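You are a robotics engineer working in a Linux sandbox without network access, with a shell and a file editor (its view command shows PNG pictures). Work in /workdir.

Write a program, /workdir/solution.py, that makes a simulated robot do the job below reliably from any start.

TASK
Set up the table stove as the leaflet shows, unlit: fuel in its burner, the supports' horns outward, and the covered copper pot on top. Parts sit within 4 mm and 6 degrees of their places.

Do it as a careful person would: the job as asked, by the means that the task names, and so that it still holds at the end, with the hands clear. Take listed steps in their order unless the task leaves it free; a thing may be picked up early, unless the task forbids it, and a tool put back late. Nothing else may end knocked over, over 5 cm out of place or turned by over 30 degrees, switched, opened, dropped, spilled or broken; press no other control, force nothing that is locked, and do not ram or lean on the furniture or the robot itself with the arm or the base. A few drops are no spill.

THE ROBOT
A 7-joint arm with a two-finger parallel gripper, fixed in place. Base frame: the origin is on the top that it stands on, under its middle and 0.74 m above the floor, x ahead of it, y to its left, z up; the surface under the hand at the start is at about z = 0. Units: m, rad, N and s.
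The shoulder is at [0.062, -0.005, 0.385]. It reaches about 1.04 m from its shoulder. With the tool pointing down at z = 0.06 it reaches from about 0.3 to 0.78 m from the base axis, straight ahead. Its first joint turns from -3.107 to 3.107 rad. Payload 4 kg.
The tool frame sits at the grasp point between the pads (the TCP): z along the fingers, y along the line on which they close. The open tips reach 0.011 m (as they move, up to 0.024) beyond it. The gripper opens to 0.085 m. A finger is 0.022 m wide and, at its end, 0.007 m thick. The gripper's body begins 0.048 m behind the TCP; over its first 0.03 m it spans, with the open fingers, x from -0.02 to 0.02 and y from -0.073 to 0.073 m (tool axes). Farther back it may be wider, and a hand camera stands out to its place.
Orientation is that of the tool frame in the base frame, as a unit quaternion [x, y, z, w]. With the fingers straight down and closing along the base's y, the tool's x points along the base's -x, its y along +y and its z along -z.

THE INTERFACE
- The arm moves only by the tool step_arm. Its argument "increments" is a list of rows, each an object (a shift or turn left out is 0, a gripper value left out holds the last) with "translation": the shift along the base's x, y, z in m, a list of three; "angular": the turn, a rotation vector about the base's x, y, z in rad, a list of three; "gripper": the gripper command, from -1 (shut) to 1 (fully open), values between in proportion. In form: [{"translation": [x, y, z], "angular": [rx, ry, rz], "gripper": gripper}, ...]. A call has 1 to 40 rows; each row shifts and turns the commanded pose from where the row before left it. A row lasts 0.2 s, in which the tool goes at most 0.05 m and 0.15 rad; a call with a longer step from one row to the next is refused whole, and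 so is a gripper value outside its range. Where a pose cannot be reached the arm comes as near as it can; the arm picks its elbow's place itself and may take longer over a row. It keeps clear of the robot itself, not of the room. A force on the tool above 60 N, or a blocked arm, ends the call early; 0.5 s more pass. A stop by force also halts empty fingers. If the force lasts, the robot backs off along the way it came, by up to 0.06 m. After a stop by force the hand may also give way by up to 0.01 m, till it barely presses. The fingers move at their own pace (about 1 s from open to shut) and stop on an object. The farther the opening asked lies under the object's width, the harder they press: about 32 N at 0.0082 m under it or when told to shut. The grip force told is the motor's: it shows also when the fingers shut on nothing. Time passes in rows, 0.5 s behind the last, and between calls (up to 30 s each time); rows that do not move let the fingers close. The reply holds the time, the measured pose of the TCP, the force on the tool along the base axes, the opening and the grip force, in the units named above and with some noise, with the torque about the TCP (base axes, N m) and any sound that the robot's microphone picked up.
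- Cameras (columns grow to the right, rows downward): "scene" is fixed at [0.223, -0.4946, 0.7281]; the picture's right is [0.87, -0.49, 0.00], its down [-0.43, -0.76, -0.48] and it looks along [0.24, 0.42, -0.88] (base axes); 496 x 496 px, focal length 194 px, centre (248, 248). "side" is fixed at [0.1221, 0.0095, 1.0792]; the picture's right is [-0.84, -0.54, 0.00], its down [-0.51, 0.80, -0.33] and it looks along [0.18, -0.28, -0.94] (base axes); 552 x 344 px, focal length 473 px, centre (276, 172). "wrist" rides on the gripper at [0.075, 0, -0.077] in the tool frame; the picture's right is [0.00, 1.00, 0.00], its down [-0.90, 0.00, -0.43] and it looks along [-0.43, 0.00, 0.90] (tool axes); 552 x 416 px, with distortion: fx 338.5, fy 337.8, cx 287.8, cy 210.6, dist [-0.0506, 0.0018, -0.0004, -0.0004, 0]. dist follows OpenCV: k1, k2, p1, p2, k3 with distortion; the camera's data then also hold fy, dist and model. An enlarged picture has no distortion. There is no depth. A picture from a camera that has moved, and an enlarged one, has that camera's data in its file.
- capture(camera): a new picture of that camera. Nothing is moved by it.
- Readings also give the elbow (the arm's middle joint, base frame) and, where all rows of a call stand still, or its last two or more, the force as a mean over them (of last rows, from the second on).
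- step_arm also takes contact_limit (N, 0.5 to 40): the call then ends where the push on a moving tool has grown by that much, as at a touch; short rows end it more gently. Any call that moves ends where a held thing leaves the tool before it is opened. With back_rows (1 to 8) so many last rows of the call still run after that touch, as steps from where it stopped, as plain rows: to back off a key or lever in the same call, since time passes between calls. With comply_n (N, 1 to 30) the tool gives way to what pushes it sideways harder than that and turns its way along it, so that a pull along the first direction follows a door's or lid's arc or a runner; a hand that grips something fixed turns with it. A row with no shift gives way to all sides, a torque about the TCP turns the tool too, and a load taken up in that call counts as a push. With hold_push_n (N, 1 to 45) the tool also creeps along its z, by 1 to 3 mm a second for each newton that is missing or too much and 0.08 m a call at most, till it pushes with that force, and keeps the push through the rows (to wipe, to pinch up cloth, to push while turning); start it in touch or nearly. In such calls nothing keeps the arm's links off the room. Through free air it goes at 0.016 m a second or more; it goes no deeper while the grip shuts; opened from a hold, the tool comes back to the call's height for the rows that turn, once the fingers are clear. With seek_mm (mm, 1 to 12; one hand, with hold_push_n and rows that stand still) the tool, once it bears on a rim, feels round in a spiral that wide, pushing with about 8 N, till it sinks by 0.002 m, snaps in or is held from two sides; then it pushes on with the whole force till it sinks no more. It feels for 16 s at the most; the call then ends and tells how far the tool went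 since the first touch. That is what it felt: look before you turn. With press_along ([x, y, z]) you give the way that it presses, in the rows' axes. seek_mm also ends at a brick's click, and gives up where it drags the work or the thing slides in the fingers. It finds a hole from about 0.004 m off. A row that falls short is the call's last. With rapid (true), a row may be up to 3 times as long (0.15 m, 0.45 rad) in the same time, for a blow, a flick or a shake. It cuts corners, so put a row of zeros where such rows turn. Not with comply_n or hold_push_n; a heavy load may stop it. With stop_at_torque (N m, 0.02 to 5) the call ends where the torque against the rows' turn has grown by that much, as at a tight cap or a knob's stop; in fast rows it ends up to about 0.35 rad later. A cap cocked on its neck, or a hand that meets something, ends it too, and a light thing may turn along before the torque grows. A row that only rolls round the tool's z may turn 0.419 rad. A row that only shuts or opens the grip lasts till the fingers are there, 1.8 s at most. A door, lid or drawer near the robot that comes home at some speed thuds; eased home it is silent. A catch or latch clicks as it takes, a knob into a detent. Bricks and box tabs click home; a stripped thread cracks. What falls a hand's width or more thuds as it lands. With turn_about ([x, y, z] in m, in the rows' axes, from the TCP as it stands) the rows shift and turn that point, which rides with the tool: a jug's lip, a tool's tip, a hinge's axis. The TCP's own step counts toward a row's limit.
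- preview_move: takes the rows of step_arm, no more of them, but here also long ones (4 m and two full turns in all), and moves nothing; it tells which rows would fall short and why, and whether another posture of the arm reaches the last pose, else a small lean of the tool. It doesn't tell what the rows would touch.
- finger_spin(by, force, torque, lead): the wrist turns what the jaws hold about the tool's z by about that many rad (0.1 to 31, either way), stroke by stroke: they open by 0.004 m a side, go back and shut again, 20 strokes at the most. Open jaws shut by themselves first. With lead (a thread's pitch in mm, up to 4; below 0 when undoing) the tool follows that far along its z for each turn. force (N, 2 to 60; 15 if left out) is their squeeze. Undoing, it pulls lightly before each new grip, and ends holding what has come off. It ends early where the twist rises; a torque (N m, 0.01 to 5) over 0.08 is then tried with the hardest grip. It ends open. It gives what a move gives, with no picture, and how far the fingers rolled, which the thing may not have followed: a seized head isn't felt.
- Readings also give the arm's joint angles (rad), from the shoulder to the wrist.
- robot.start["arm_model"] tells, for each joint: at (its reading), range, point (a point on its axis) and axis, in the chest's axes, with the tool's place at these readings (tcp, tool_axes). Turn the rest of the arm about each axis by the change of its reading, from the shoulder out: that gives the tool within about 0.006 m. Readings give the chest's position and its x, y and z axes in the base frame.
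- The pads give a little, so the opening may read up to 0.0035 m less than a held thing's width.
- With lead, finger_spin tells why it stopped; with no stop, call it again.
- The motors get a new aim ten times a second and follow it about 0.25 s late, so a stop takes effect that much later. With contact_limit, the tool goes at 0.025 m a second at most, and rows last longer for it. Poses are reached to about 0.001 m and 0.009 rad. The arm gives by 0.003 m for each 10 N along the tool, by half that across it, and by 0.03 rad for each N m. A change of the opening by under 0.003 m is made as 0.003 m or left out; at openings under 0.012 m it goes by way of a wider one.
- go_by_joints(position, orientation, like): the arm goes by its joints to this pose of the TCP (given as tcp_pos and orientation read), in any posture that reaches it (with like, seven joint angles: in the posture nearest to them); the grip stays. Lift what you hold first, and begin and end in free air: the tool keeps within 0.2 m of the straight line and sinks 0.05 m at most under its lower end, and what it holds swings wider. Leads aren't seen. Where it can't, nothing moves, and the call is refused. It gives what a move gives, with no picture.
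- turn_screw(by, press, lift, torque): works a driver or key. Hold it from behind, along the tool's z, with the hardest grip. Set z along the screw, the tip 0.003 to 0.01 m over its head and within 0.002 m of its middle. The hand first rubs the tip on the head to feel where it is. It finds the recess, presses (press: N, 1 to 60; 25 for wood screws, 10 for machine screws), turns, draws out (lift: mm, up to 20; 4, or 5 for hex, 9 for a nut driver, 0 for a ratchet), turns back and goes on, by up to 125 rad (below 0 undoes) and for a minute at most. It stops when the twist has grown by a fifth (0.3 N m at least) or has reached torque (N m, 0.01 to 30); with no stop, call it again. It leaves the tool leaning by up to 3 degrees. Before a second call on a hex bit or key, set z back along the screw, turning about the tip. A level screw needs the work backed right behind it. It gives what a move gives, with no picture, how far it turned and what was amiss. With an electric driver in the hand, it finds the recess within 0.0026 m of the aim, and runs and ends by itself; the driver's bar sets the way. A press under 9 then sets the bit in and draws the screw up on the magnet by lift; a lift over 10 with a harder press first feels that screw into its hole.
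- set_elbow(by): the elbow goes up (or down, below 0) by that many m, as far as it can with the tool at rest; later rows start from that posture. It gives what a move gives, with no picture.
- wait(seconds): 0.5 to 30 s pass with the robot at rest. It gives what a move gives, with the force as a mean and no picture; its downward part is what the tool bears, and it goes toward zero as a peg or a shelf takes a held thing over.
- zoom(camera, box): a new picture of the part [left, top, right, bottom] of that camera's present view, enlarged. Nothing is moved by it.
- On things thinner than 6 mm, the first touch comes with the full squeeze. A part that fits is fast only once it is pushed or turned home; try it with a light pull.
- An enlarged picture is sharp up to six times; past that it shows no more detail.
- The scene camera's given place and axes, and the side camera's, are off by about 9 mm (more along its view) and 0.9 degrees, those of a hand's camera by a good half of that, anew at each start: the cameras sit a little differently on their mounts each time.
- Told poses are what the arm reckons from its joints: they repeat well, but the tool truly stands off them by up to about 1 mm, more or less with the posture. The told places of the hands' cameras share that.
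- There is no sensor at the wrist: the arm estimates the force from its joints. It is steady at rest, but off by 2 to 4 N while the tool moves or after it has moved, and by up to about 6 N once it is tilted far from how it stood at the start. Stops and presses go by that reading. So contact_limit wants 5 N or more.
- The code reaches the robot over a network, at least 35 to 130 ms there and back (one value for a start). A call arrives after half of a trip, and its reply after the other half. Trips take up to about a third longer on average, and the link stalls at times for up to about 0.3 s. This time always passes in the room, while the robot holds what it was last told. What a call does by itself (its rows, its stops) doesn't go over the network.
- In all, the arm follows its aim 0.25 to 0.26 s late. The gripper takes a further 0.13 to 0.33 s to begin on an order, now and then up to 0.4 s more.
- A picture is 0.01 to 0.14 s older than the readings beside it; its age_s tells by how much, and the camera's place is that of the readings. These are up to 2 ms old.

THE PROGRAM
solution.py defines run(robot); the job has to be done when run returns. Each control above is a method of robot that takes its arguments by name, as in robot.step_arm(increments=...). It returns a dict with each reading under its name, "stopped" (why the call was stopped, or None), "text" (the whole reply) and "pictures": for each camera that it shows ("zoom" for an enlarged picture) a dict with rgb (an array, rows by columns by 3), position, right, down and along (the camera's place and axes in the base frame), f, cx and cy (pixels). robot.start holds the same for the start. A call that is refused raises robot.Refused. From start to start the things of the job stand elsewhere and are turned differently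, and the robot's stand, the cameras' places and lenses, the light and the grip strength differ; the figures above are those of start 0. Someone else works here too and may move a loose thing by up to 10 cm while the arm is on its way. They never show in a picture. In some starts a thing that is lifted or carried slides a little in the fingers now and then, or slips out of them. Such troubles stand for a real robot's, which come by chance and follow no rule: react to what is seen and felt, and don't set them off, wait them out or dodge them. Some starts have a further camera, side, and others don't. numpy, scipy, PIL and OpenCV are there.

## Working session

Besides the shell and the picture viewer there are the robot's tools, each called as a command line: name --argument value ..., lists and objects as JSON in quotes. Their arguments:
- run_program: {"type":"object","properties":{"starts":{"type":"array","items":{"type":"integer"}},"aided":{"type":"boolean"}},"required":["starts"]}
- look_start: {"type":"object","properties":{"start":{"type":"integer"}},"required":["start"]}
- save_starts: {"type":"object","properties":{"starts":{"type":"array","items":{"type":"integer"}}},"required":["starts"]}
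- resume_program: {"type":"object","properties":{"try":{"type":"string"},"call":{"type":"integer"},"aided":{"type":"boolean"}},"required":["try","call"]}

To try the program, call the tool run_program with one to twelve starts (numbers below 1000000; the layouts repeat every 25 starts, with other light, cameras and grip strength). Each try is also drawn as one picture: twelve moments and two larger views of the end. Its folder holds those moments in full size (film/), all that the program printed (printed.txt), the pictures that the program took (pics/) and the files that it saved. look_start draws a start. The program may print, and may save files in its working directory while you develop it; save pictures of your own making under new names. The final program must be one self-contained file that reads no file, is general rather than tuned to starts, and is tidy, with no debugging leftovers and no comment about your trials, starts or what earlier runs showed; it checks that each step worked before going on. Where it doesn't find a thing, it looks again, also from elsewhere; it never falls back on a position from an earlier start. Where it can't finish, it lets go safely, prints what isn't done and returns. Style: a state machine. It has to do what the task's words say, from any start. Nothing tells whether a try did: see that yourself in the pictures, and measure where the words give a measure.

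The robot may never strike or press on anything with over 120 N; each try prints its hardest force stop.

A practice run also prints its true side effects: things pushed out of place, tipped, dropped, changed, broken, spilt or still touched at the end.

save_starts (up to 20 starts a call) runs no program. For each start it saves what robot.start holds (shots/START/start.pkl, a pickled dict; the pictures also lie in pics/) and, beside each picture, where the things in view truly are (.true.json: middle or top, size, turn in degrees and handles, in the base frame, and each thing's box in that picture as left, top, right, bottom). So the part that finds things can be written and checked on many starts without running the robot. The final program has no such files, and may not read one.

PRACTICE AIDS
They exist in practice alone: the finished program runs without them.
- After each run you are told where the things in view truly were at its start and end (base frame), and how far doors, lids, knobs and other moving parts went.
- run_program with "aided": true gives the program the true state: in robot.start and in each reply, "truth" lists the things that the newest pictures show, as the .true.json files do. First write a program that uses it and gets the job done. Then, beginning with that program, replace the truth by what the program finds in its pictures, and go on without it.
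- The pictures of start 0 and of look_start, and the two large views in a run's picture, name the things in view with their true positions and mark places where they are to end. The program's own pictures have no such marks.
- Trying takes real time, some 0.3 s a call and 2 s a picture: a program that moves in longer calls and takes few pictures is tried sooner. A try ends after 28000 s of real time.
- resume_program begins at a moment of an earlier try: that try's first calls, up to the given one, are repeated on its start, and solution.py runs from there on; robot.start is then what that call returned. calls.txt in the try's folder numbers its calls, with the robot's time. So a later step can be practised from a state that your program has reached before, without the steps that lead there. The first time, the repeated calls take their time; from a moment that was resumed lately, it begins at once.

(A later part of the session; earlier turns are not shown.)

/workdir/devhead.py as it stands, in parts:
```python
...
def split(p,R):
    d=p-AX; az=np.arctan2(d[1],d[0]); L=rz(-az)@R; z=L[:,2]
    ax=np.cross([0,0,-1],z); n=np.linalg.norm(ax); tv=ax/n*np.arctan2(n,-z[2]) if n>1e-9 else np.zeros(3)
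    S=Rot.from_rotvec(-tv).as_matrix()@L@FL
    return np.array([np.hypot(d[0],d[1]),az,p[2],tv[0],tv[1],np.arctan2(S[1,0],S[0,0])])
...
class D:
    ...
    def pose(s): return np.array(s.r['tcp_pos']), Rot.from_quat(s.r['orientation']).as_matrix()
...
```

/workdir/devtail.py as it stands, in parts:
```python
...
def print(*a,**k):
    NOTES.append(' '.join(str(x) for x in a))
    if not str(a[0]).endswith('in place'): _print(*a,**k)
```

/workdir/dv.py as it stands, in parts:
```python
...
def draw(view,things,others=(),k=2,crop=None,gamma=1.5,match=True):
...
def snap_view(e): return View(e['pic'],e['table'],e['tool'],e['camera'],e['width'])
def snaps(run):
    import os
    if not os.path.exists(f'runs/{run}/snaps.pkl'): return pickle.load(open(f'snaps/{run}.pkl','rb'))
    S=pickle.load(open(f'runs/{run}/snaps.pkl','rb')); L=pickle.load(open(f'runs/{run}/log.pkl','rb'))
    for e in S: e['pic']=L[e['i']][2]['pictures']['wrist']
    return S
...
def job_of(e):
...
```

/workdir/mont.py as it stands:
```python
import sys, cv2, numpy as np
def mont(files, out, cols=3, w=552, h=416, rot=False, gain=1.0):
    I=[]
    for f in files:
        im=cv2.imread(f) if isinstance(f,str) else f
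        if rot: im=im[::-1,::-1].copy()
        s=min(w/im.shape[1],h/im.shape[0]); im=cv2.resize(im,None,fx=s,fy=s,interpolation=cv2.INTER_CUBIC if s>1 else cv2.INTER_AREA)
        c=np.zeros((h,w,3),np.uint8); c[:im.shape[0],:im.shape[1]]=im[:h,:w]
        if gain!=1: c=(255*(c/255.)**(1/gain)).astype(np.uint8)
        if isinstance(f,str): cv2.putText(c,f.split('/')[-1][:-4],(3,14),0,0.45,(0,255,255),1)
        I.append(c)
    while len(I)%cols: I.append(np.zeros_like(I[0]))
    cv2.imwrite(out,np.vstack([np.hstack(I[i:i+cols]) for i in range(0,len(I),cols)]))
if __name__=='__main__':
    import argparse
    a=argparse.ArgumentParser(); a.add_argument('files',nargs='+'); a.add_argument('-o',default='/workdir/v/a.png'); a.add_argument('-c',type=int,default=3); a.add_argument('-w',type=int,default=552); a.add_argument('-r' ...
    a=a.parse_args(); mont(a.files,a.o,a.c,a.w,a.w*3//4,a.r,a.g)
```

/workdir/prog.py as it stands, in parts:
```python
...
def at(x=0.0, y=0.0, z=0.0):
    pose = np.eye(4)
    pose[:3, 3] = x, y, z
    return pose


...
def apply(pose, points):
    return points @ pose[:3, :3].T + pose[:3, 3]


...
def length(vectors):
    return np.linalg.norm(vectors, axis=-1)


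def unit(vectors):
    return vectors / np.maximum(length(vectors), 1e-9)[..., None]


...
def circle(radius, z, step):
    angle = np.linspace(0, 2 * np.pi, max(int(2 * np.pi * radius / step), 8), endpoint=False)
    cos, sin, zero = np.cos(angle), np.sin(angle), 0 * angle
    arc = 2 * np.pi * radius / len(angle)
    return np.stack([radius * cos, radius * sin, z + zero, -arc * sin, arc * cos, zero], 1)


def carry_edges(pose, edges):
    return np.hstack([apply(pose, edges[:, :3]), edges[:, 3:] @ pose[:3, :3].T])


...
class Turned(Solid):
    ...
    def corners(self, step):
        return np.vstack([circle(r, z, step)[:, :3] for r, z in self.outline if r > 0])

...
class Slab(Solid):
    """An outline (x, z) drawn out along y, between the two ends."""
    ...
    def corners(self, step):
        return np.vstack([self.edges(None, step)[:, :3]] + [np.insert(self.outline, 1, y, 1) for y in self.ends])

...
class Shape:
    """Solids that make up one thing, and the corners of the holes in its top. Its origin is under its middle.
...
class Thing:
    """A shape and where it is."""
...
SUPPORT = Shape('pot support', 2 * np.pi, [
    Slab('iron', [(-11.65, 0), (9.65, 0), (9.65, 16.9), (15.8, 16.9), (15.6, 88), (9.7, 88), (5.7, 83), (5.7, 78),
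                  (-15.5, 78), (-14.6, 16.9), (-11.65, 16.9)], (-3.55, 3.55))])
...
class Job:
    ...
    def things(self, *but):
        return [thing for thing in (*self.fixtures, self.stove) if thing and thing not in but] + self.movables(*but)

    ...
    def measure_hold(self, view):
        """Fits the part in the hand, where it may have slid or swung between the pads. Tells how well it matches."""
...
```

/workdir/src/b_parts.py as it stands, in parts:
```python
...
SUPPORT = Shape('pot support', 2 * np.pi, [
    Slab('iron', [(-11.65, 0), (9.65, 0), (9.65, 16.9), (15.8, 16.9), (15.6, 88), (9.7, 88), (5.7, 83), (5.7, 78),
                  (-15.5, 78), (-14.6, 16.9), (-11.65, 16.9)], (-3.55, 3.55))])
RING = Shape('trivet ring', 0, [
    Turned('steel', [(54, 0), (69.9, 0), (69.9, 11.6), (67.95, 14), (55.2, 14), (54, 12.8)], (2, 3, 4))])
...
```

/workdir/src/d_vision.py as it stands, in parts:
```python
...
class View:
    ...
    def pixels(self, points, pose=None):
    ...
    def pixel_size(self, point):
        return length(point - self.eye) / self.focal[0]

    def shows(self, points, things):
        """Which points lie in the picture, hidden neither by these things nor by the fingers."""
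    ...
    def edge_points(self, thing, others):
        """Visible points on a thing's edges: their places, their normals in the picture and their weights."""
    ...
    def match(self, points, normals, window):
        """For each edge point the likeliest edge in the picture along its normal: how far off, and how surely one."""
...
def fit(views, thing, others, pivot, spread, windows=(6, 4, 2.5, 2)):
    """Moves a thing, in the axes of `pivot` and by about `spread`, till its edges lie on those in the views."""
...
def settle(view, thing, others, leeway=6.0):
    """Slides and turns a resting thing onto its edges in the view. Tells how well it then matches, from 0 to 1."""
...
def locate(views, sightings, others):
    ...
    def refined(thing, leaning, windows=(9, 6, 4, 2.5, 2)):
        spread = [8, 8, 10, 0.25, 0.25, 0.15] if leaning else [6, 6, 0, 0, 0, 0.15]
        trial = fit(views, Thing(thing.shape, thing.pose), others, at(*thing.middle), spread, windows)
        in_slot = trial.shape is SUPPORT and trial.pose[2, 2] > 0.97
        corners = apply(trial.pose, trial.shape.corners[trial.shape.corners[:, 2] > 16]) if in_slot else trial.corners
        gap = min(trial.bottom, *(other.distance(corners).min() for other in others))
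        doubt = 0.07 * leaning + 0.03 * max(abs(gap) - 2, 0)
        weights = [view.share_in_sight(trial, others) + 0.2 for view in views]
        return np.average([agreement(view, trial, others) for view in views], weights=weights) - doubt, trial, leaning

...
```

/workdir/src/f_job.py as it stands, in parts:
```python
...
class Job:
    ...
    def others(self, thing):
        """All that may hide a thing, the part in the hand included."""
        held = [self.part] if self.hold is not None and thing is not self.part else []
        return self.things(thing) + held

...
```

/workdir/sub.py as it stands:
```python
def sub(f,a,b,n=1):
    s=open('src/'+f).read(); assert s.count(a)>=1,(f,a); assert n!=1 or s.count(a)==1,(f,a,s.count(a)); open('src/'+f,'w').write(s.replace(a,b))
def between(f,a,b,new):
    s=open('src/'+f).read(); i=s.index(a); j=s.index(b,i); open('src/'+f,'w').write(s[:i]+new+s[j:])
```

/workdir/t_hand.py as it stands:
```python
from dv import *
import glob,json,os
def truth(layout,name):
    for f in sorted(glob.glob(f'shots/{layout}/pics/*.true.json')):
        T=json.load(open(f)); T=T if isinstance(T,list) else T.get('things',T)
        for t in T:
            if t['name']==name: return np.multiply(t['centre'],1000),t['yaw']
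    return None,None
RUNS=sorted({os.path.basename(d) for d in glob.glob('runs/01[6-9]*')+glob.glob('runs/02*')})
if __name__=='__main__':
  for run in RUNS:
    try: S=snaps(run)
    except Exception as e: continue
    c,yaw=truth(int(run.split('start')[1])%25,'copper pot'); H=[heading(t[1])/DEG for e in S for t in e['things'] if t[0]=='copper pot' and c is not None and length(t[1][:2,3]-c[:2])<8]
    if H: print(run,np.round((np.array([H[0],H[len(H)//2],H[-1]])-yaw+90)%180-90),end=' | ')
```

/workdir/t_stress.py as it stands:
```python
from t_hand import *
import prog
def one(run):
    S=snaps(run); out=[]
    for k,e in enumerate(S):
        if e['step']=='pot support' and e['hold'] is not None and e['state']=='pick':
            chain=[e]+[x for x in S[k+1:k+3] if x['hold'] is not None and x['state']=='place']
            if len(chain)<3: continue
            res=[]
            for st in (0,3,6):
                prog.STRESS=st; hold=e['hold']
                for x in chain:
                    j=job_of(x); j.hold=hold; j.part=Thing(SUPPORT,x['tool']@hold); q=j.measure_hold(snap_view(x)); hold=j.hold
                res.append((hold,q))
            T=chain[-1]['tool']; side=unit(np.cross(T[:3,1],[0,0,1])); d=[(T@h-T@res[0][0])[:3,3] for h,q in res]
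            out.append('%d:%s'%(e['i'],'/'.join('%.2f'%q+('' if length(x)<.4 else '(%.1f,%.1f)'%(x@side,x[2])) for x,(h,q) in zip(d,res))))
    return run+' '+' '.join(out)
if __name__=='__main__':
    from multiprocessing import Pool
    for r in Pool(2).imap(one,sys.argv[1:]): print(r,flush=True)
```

```bash
cd /workdir && sed -n '/flame spreader: in place/,/#227/p' runs/018_start229/notes.txt | grep -v "  stove\|touch\| at \[" | cut -c1-110 | head -40; cat > t_stress2.py <<'E'
from dv import *
import prog,os
if os.path.exists('v/a.png'): os.remove('v/a.png')
I=[]
for a in sys.argv[1:]:
    run,i=a.split(':'); S=snaps(run); k=[e['i'] for e in S].index(int(i)); chain=S[k:k+3]
    for st in (0,3):
        prog.STRESS=st; hold=chain[0]['hold']
        for x in chain:
            j=job_of(x); j.hold=hold; j.part=Thing(SUPPORT,x['tool']@hold); v=snap_view(x); q=j.measure_hold(v); hold=j.hold
            if x is not chain[1]: I.append(draw(v,[j.part],j.things(),k=3,crop=25,gamma=2))
mont(I,'v/a.png',4,400,400)
E
python3 t_stress2.py 018_start229:118 018_start229:187 018_start226:278
```

```text
flame spreader: in place
#96 hold [-0.2, 0.2, -0.2, -0.4, 0.0, 0.3] q 0.75 w 31.9 kept 0.75 slid 0.75
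#96 picked pot support 0.8 [0.3, -0.1, -0.0, 0.0, 0.0, 0.0]
#97 PRACTICE DROP pot support [-173.3, -247.2, 66.3]
place: the pot support has slipped
#109 found ['0.68 651 222 50 up 0.00 0.00 1.00']
#118 hold [-0.0, 0.2, 0.0, 0.2, 0.0, 0.1] q 0.80 w 31.9 kept 0.75 slid 0.80
#118 picked pot support 0.75 [0.3, 0.1, 0.0, -0.0, -0.0, 0.0]
#122 hold [-0.0, 0.2, 0.0, 0.2, -0.0, 0.3] q 0.75 w 31.9 kept 0.66 slid 0.75
#124 hold [-0.0, 0.0, 0.0, 0.1, -0.0, 0.2] q 0.73 w 31.9 kept 0.71 slid 0.73
#132 check [0.2, -0.1, 0.1, -0.0, -0.2, 0.1] [0.75 0.61]
pot support: in place
#142 hold [-0.3, 0.1, -0.3, -0.0, -0.0, 0.4] q 0.79 w 31.9 kept 0.74 slid 0.79
#142 picked pot support 0.76 [0.8, -0.0, -0.0, 0.0, -0.0, 0.0]
#144 PRACTICE DROP pot support [-98.4, -225.7, 71.9]
place: the pot support has slipped
#155 found ['0.75 575 199 3 up 0.00 1.00 0.00']
#166 hold [0.3, -0.4, -0.0, 0.1, -0.0, 0.3] q 0.91 w 31.9 kept 0.90 slid 0.91
#166 picked pot support 0.84 [0.7, -0.3, 0.4, -0.0, -0.0, 0.0]
#167 go_by_joints stopped: the held thing left the tool; the commanded pose is now the measured one 0.0
place: the pot support has slipped
#177 found ['0.71 560 191 7 up 0.01 -1.00 -0.04']
#187 hold [0.1, 0.1, 0.1, 0.1, 0.0, -0.2] q 0.84 w 31.9 kept 0.78 slid 0.84
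#187 picked pot support 0.85 [-0.1, -0.3, -0.1, -0.0, 0.0, 0.0]
#189 REFUSED go_by_joints it found no way there; nothing moved [ 0.27  0.87 -0.    1.86 -1.22  0.85 -0.57]
#190 REFUSED go_by_joints it found no way there; nothing moved [ 0.09  0.89 -0.26  1.86 -1.06  0.69 -0.68]
#191 REFUSED go_by_joints it found no way there; nothing moved [ 0.44  0.89  0.26  1.86 -1.35  1.02 -0.51]
#194 hold [0.0, 0.1, 0.1, 0.1, -0.0, -0.0] q 0.75 w 31.9 kept 0.73 slid 0.75
#196 hold [-0.0, -0.0, 0.1, -0.0, 0.0, 0.1] q 0.75 w 31.9 kept 0.72 slid 0.75
place: the pot support stops 14 mm short
#206 hold [0.2, 0.1, -0.0, -0.0, 0.0, 0.2] q 0.80 w 31.9 kept 0.79 slid 0.80
#208 hold [0.1, -0.0, -0.0, -0.0, 0.0, 0.0] q 0.82 w 31.9 kept 0.82 slid 0.82
#214 check [-0.1, -1.2, 0.1, 0.7, 0.2, 0.3] [0.87 0.47]
pot support: in place
#225 hold [-0.2, 0.4, -0.8, 0.3, -0.3, 0.3] q 0.80 w 31.9 kept 0.61 slid 0.80
#225 picked pot support 0.77 [0.4, -0.0, -0.0, 0.0, -0.0, 0.0]
#227 PRACTICE DROP pot support [-115.0, -220.7, 99.2]
```

View /workdir/v/a.png

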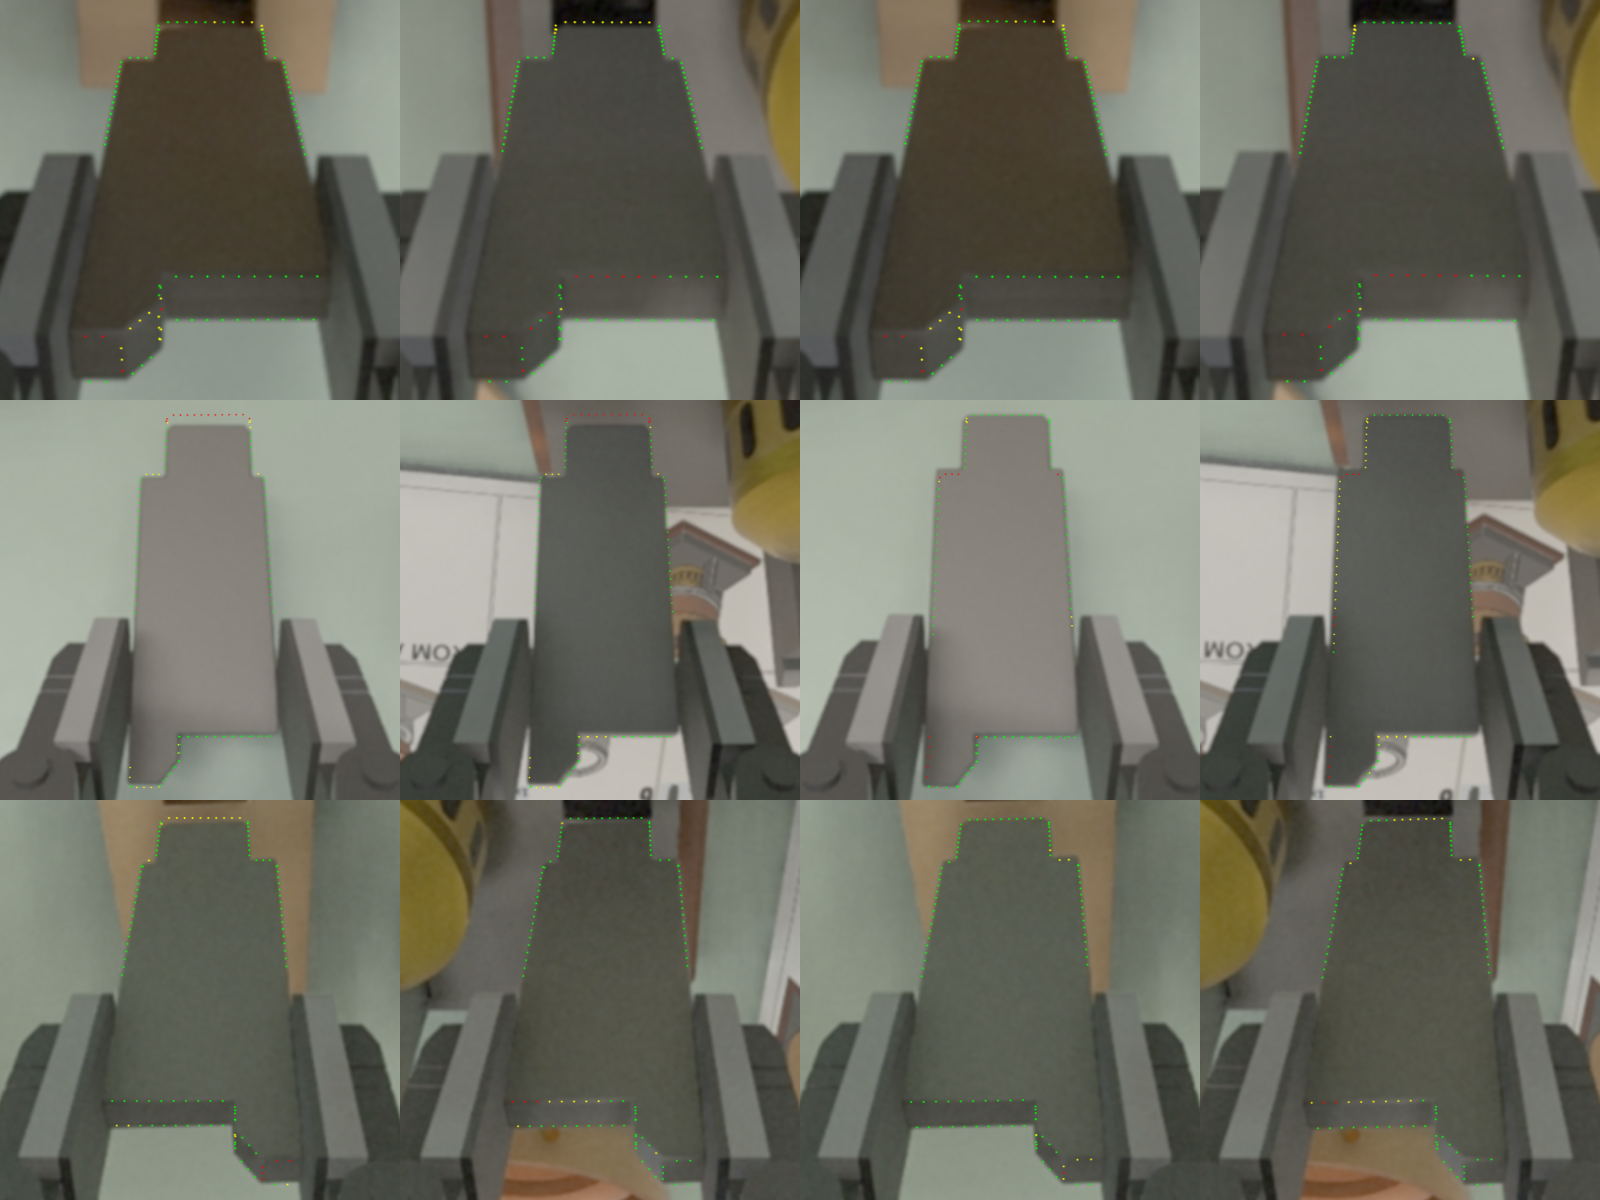

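```bash
cd /workdir && rm -f v/a.png; python3 - <<'E'
from dv import *
I=[]
for run,i in (('018_start229',184),('018_start229',187),('018_start229',163),('018_start229',166),('018_start226',143),('018_start226',146),('018_start244',263),('018_start244',174),('018_start226',98),('018_start237',170),('017_start231',170),('017_start231',306)):
    e=min(snaps(run),key=lambda e:abs(e['i']-i)); j=job_of(e); v=snap_view(e); p=j.part or j.source
    u=v.pixels(apply(p.pose,np.array([-1,0,10.]))); h=int(19/v.pixel_size(apply(p.pose,np.array([0,0,10.])))); k=200/h
    M=np.array([[k,0,200-k*u[0]],[0,k,200-k*u[1]]]); im=cv2.warpAffine((255*(e['pic']['rgb'][...,::-1]/255)**.6).astype(np.uint8),M,(400,400),flags=cv2.INTER_CUBIC)
    P=v.edge_points(p,[])[0]
    for q in v.pixels(P): cv2.circle(im,tuple((k*(q-u)+200).round().astype(int)),1,(0,0,255),-1)
    cv2.putText(im,'%s %d'%(run[-3:],e['i']),(3,16),0,.6,(0,255,255),2); I.append(im)
mont(I,'v/a.png',4,400,400)
E
```

```text
(no output)
```

View /workdir/v/a.png

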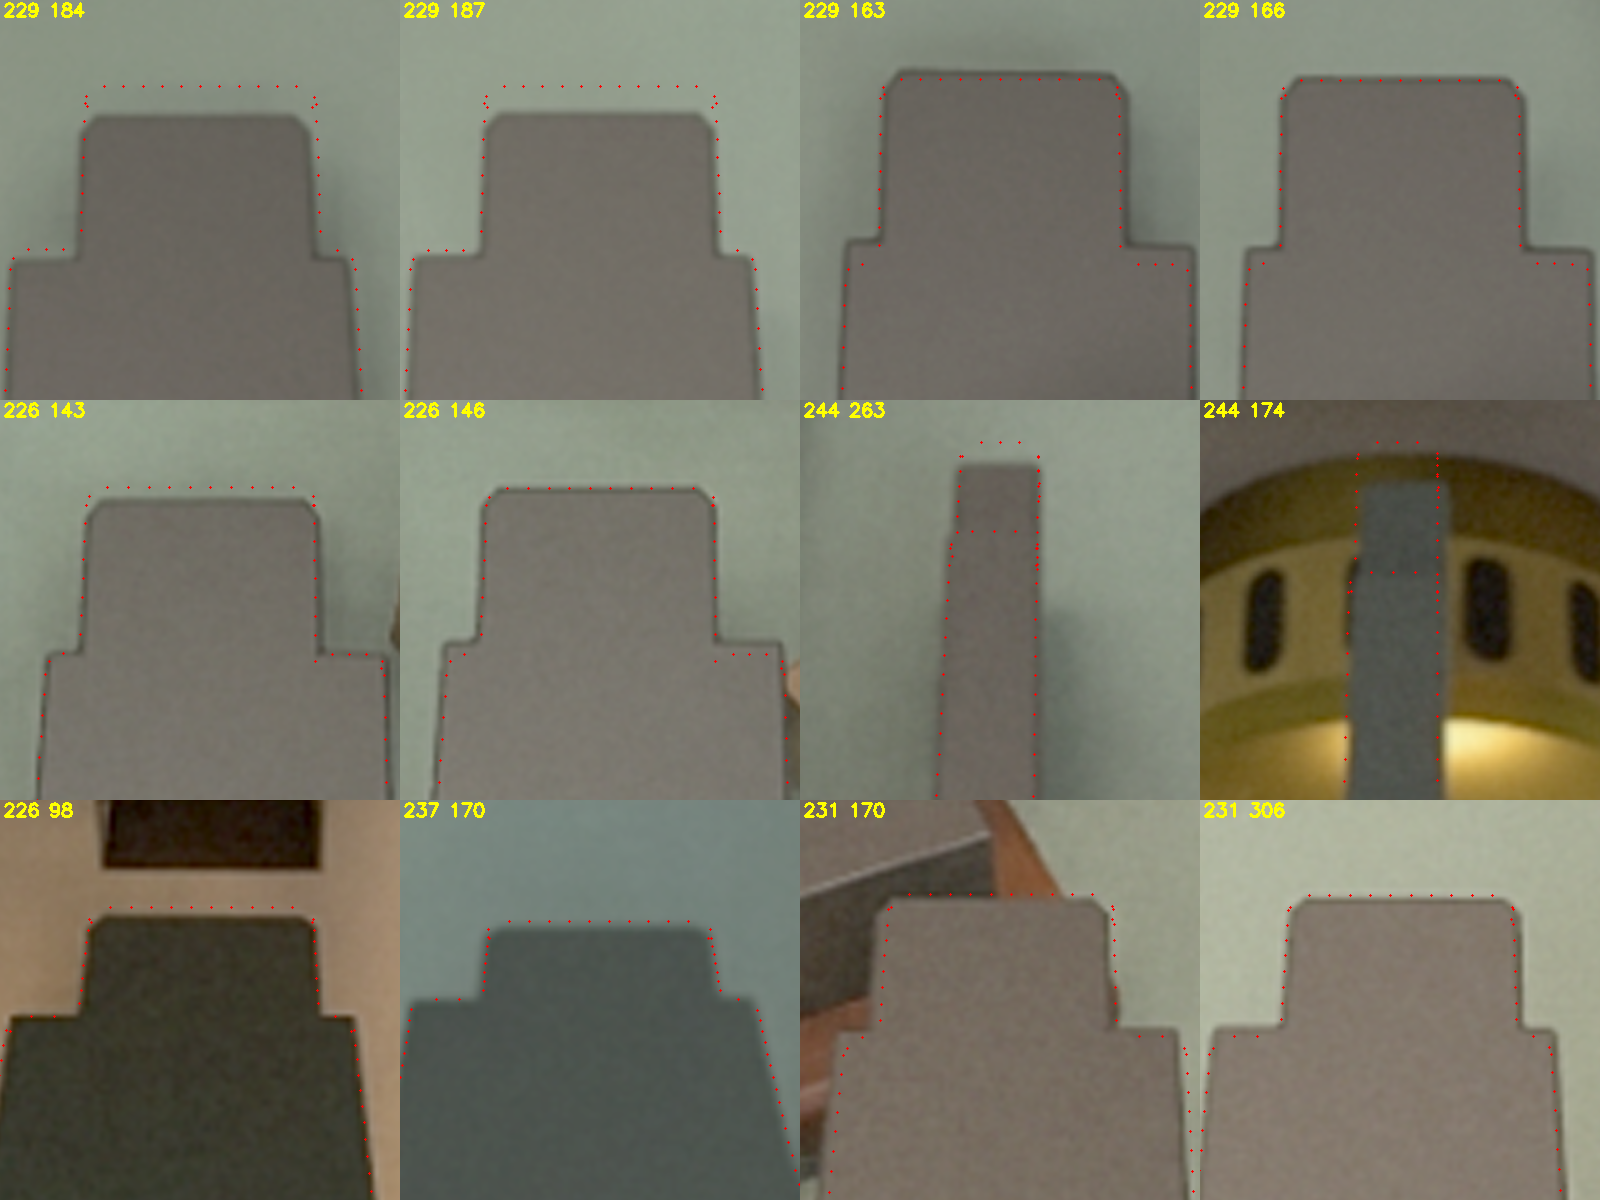

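```bash
cd /workdir && cat > t_sup.py <<'E'
from t_hand import *
from scipy.optimize import least_squares
D=[]
for run in RUNS:
    if run<'017': continue
    for e in snaps(run):
        if e['state']=='pick' and e['step']=='pot support' and e['hold'] is None:
            j=job_of(e)
            if not j.from_rack and j.source:
                p=j.source; kind='flat' if abs(p.pose[2,1])>.999 else 'edge' if abs(p.pose[2,0])>.999 else 'up' if p.pose[2,2]>.999 else None
                v=snap_view(e)
                if kind and settle(v,p,j.others(p),3)>.55: D.append((v,p.pose,j.others(p),kind,run,e['i']))
print(len(D),[d[3] for d in D])
names='tl tr c L bl br tl2 tr2 top hx hz hx2 H t'.split()
p0=np.array([-11.65,9.65,1.5,16,-14.6,15.8,-15.5,15.6,78,5.7,83,9.7,88,3.55])
def outline(p):
    tl,tr,c,L,bl,br,tl2,tr2,top,hx,hz,hx2,H,t=p
    return np.array([(tl,c),(tl+c,0),(tr-c,0),(tr,c),(tr,L),(br,L),(tr2,H),(hx2,H),(hx,hz),(hx,top),(tl2,top),(bl,L),(tl,L)]),t
def pts(p):
    O,t=outline(p); O0,_=outline(p0); out=[]
    for k in range(len(O)):
        a,b=O[k-1],O[k]; n=max(int(length(O0[k]-O0[k-1])/2.5),1)
        for y in (-t,t): out+=[np.r_[np.insert(a+(b-a)*(i+1)/(n+1),1,y),np.insert(b-a,1,0)] for i in range(n)]
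        out+=[np.r_[a[0],y,a[1],0,1,0] for y in (-1.2,1.2)]
    return np.array(out)
p=p0.copy(); P=[d[1] for d in D]
for it,win in enumerate((6,5,4,3,3,3)):
    O,t=outline(p); S=Shape('s',2*np.pi,[Slab('iron',O,(-t,t))]); C=[]
    for n,(v,_,o,kind,*_) in enumerate(D):
        th=fit([v],Thing(S,P[n]),o,at(*Thing(S,P[n]).middle),[2,2,.3,0.002,0.002,.02],(win,3)); P[n]=th.pose
        E=carry_edges(P[n],pts(p)); m=v.shows(E[:,:3],[th,*o]); E=E[m]
        N=unit(v.pixels(E[:,:3]+unit(E[:,3:])*.3)-v.pixels(E[:,:3]))[:,::-1]*[1,-1]; a,c=v.match(E[:,:3],N,win)
        C.append((v,P[n],m,N,v.pixels(E[:,:3])+a[:,None]*N,c))
    def f(x):
        Q=pts(x[:14])[:,:3]
        return np.concatenate([((v.pixels(apply(T,Q[m])+np.r_[x[14+2*n:16+2*n],0])-G)*N).sum(1)*c for n,(v,T,m,N,G,c) in enumerate(C)]+[(x[:14]-p0)*.3,[(x[6]+x[7])*30]])
    r=least_squares(f,np.r_[p,np.zeros(2*len(C))],loss='cauchy',f_scale=win/3,max_nfev=6); p=r.x[:14]; print(dict(zip(names,p.round(2).tolist())),np.median(abs(r.fun)).round(2))
mont([draw(d[0],[Thing(S,T)],d[2],k=3,crop=15,gamma=1.8) for d,T in list(zip(D,P))[::max(len(D)//12,1)][:12]],'v/a.png',4,400,400)
E
rm -f v/a.png; timeout 550 python3 t_sup.py
```

```text
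62 ['edge', 'edge', 'up', 'up', 'flat', 'flat', 'flat', 'flat', 'up', 'up', 'flat', 'flat', 'flat', 'flat', 'flat', 'flat', 'flat', 'flat', 'up', 'up', 'flat', 'flat', 'flat', 'flat', 'flat', 'flat', 'up', 'up', 'up', 'flat', 'flat', 'flat', 'flat', 'up', 'up', 'flat', 'flat', 'flat', 'flat', 'flat', 'flat', 'flat', 'flat', 'flat', 'flat', 'flat', 'flat', 'up', 'up', 'up', 'up', 'up', 'edge', 'edge', 'edge', 'edge', 'up', 'up', 'flat', 'flat', 'up', 'up']
{'tl': -8.13, 'tr': 13.8, 'c': 1.49, 'L': 15.5, 'bl': -11.17, 'br': 19.81, 'tl2': -12.11, 'tr2': 19.72, 'top': 77.52, 'hx': 9.24, 'hz': 82.56, 'hx2': 13.07, 'H': 87.48, 't': 3.63} 0.36
{'tl': -13.6, 'tr': 10.11, 'c': 1.88, 'L': 15.65, 'bl': -16.21, 'br': 16.2, 'tl2': -16.74, 'tr2': 16.23, 'top': 77.52, 'hx': 4.93, 'hz': 85.52, 'hx2': 9.07, 'H': 87.54, 't': 3.7} 0.28
{'tl': -13.29, 'tr': 10.1, 'c': 1.94, 'L': 15.58, 'bl': -15.13, 'br': 16.03, 'tl2': -16.1, 'tr2': 16.01, 'top': 77.46, 'hx': 5.23, 'hz': 85.11, 'hx2': 9.27, 'H': 87.39, 't': 3.7} 0.36
{'tl': -11.78, 'tr': 10.27, 'c': 1.6, 'L': 15.44, 'bl': -14.73, 'br': 16.2, 'tl2': -15.82, 'tr2': 16.19, 'top': 77.38, 'hx': 5.57, 'hz': 83.54, 'hx2': 9.47, 'H': 87.32, 't': 3.7} 0.31
{'tl': -12.06, 'tr': 9.99, 'c': 1.64, 'L': 15.42, 'bl': -15.04, 'br': 15.92, 'tl2': -16.13, 'tr2': 15.89, 'top': 77.38, 'hx': 5.26, 'hz': 82.71, 'hx2': 9.18, 'H': 87.33, 't': 3.71} 0.3
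{'tl': -12.01, 'tr': 10.05, 'c': 1.67, 'L': 15.43, 'bl': -15.0, 'br': 15.99, 'tl2': -16.09, 'tr2': 15.95, 'top': 77.36, 'hx': 5.28, 'hz': 82.49, 'hx2': 9.24, 'H': 87.31, 't': 3.71} 0.29
```

View /workdir/v/a.png

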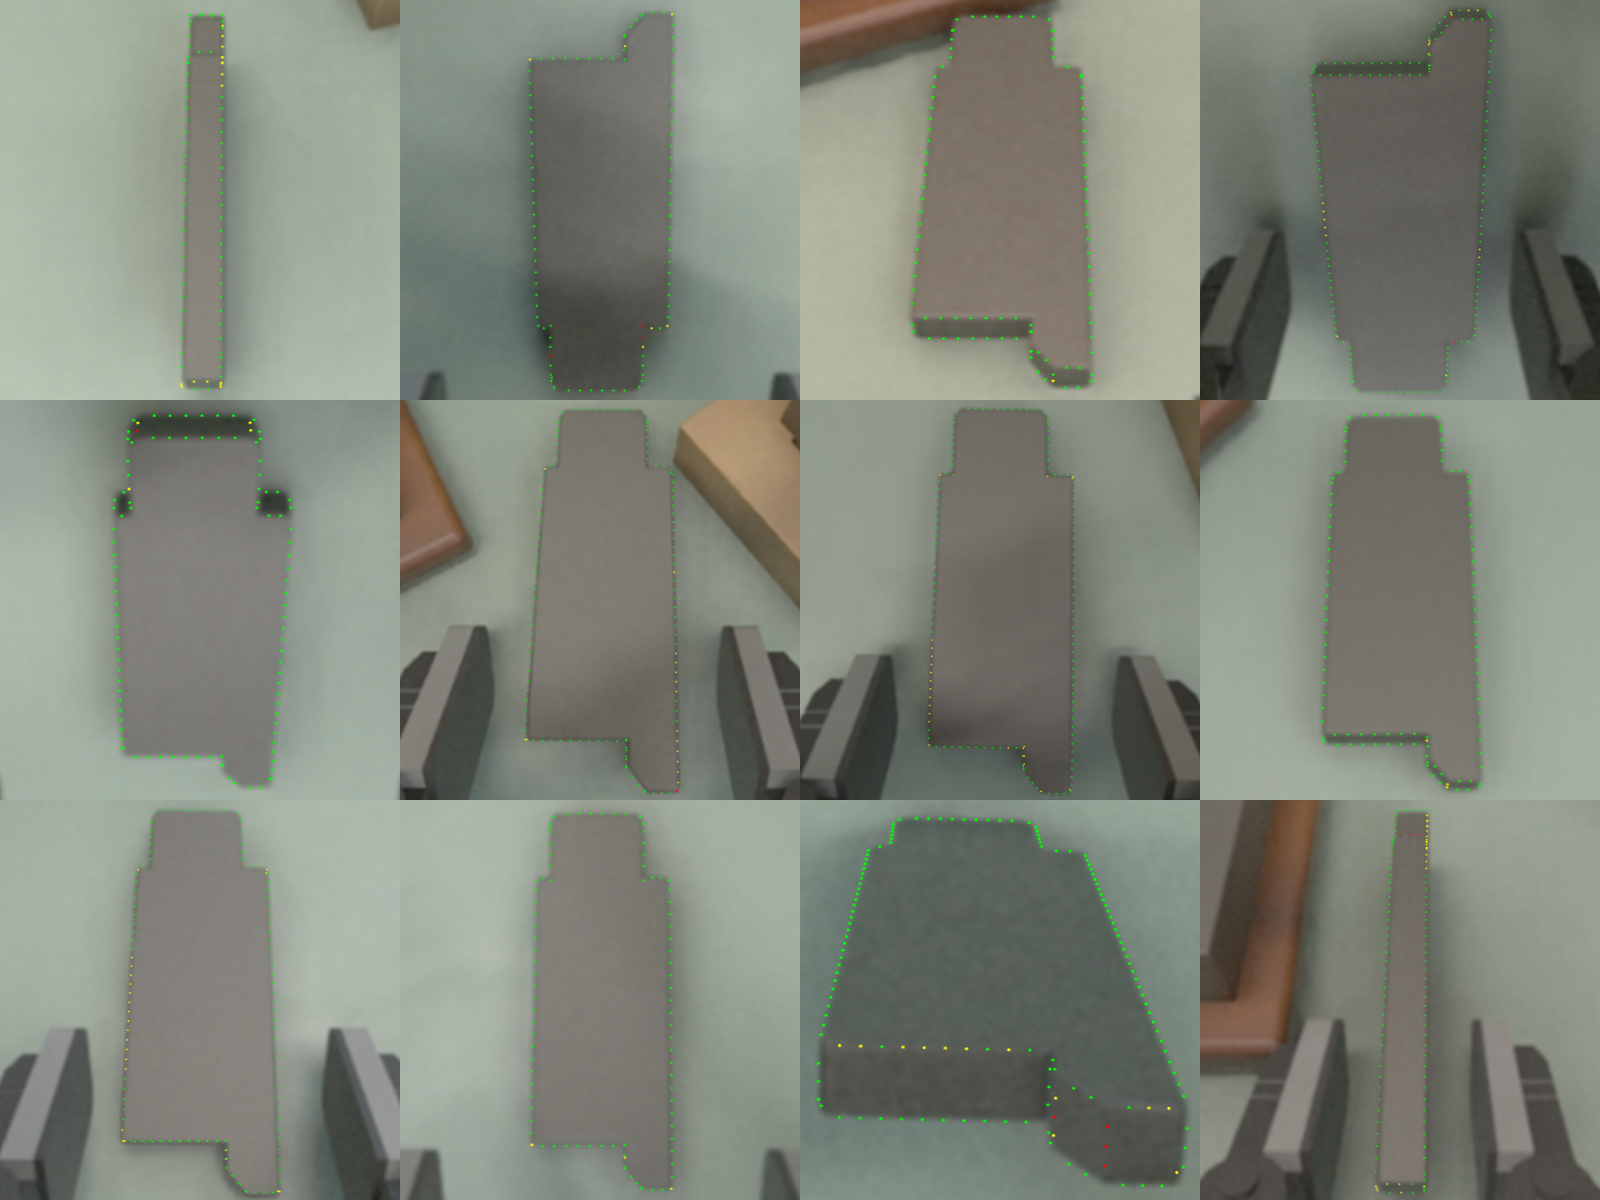

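```bash
cd /workdir && python3 - <<'E'
from sub import *
between('b_parts.py',"    Slab('iron', [(-11.65, 0)","RING = Shape(","""    Slab('iron', [(-11.9, 1.6), (-10.3, 0), (8.3, 0), (9.9, 1.6), (9.9, 15.5), (15.9, 15.5), (15.9, 87.5), (9.3, 87.5),
                  (5.4, 82.6), (5.4, 77.5), (-15.9, 77.5), (-14.9, 15.5), (-11.9, 15.5)], (-3.65, 3.65))])
""")
sub('d_vision.py','trial.shape.corners[:, 2] > 16]','trial.shape.corners[:, 2] > 15]')
E
./build.sh; sed -i 's/for st in (0,3,6)/for st in (0,1.5,3)/; s/d=\[(T@h-T@res\[0\]\[0\])/d=[(T@h-T@chain[-1]["hold"])/' t_stress.py; OMP_NUM_THREADS=1 timeout 570 python3 t_stress.py 018_start226 018_start244 018_start229 018_start235 018_start237 018_start242 017_start227 017_start231 017_start233 017_start235
```

```text
018_start226 98:0.88/0.90/0.91 146:0.92(2.8,0.7)/0.94(2.9,0.7)/0.95(2.9,0.6) 232:0.89(0.4,0.2)/0.90(0.4,0.2)/0.90(0.4,0.2) 278:0.83(1.3,0.3)/0.84(1.3,0.2)/0.83(1.3,0.2)
018_start244 157:0.70/0.67(6.7,-1.2)/0.69(6.4,-1.0) 266:0.68(-1.3,0.4)/0.57(11.3,7.6)/0.71(-3.1,6.4) 361:0.83/0.85/0.85 384:0.71(0.5,-0.1)/0.73(0.5,-0.3)/0.73(-0.2,0.6) 482:0.90(0.6,0.1)/0.91(0.7,-0.0)/0.92(0.9,-0.1)
018_start229 118:0.73(1.3,0.1)/0.70(1.3,0.1)/0.70(1.4,0.1) 187:0.89(3.4,0.5)/0.88(4.1,0.4)/0.87(4.1,0.4) 247:0.85(0.4,0.0)/0.87(0.6,-0.1)/0.88(0.7,-0.3) 294:0.93(-0.3,0.5)/0.93(-0.5,0.5)/0.93(-0.6,0.5)
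018_start235 110:0.75/0.76/0.77 201:0.94(-0.2,0.5)/0.95(-0.3,0.5)/0.96(-0.3,0.5)
018_start237 122:0.77/0.74/0.74 170:0.83/0.85(0.4,-0.0)/0.85(0.5,-0.1) 195:0.87(0.5,0.1)/0.90(0.7,-0.0)/0.90(0.8,-0.1) 218:0.75/0.80/0.84
018_start242 133:0.79(0.6,0.6)/0.80(0.7,0.4)/0.83(0.4,0.1) 156:0.73/0.76/0.79(-2.4,-0.4) 222:0.67/0.72/0.75 262:0.73(1.3,0.2)/0.75(2.9,1.2)/0.76(0.4,0.6)
017_start227 95:0.65(0.4,0.1)/0.62(0.4,0.2)/0.60(0.3,0.3) 117:0.70(0.2,0.2)/0.71(0.4,0.3)/0.72(0.4,0.4) 164:0.87/0.89/0.90 304:0.79/0.79/0.80
017_start231 170:0.89(0.6,-0.9)/0.89(0.7,-0.9)/0.86(0.8,-1.0) 194:0.75(0.9,0.3)/0.73/0.72(0.5,-0.0) 217:0.82/0.88/0.89(0.3,-0.3) 306:0.92(1.1,-1.0)/0.94(1.1,-1.0)/0.95(1.0,-1.0)
017_start233 131:0.73(-0.1,0.9)/0.78(-0.1,0.9)/0.79(-0.1,0.9) 157:0.78/0.78(0.4,0.0)/0.77(0.4,-0.0) 181:0.68/0.70/0.73(0.4,-0.1) 262:0.86(-0.2,0.4)/0.87(-0.4,0.5)/0.87(-0.5,0.5)
017_start235 97:0.83(0.3,0.1)/0.86(0.4,0.0)/0.88(0.5,-0.1) 180:0.73(-0.4,0.1)/0.77(-0.4,0.2)/0.81(-0.4,0.3) 278:0.72(-0.4,1.9)/0.79(-0.4,2.0)/0.83(-0.0,2.0)
```

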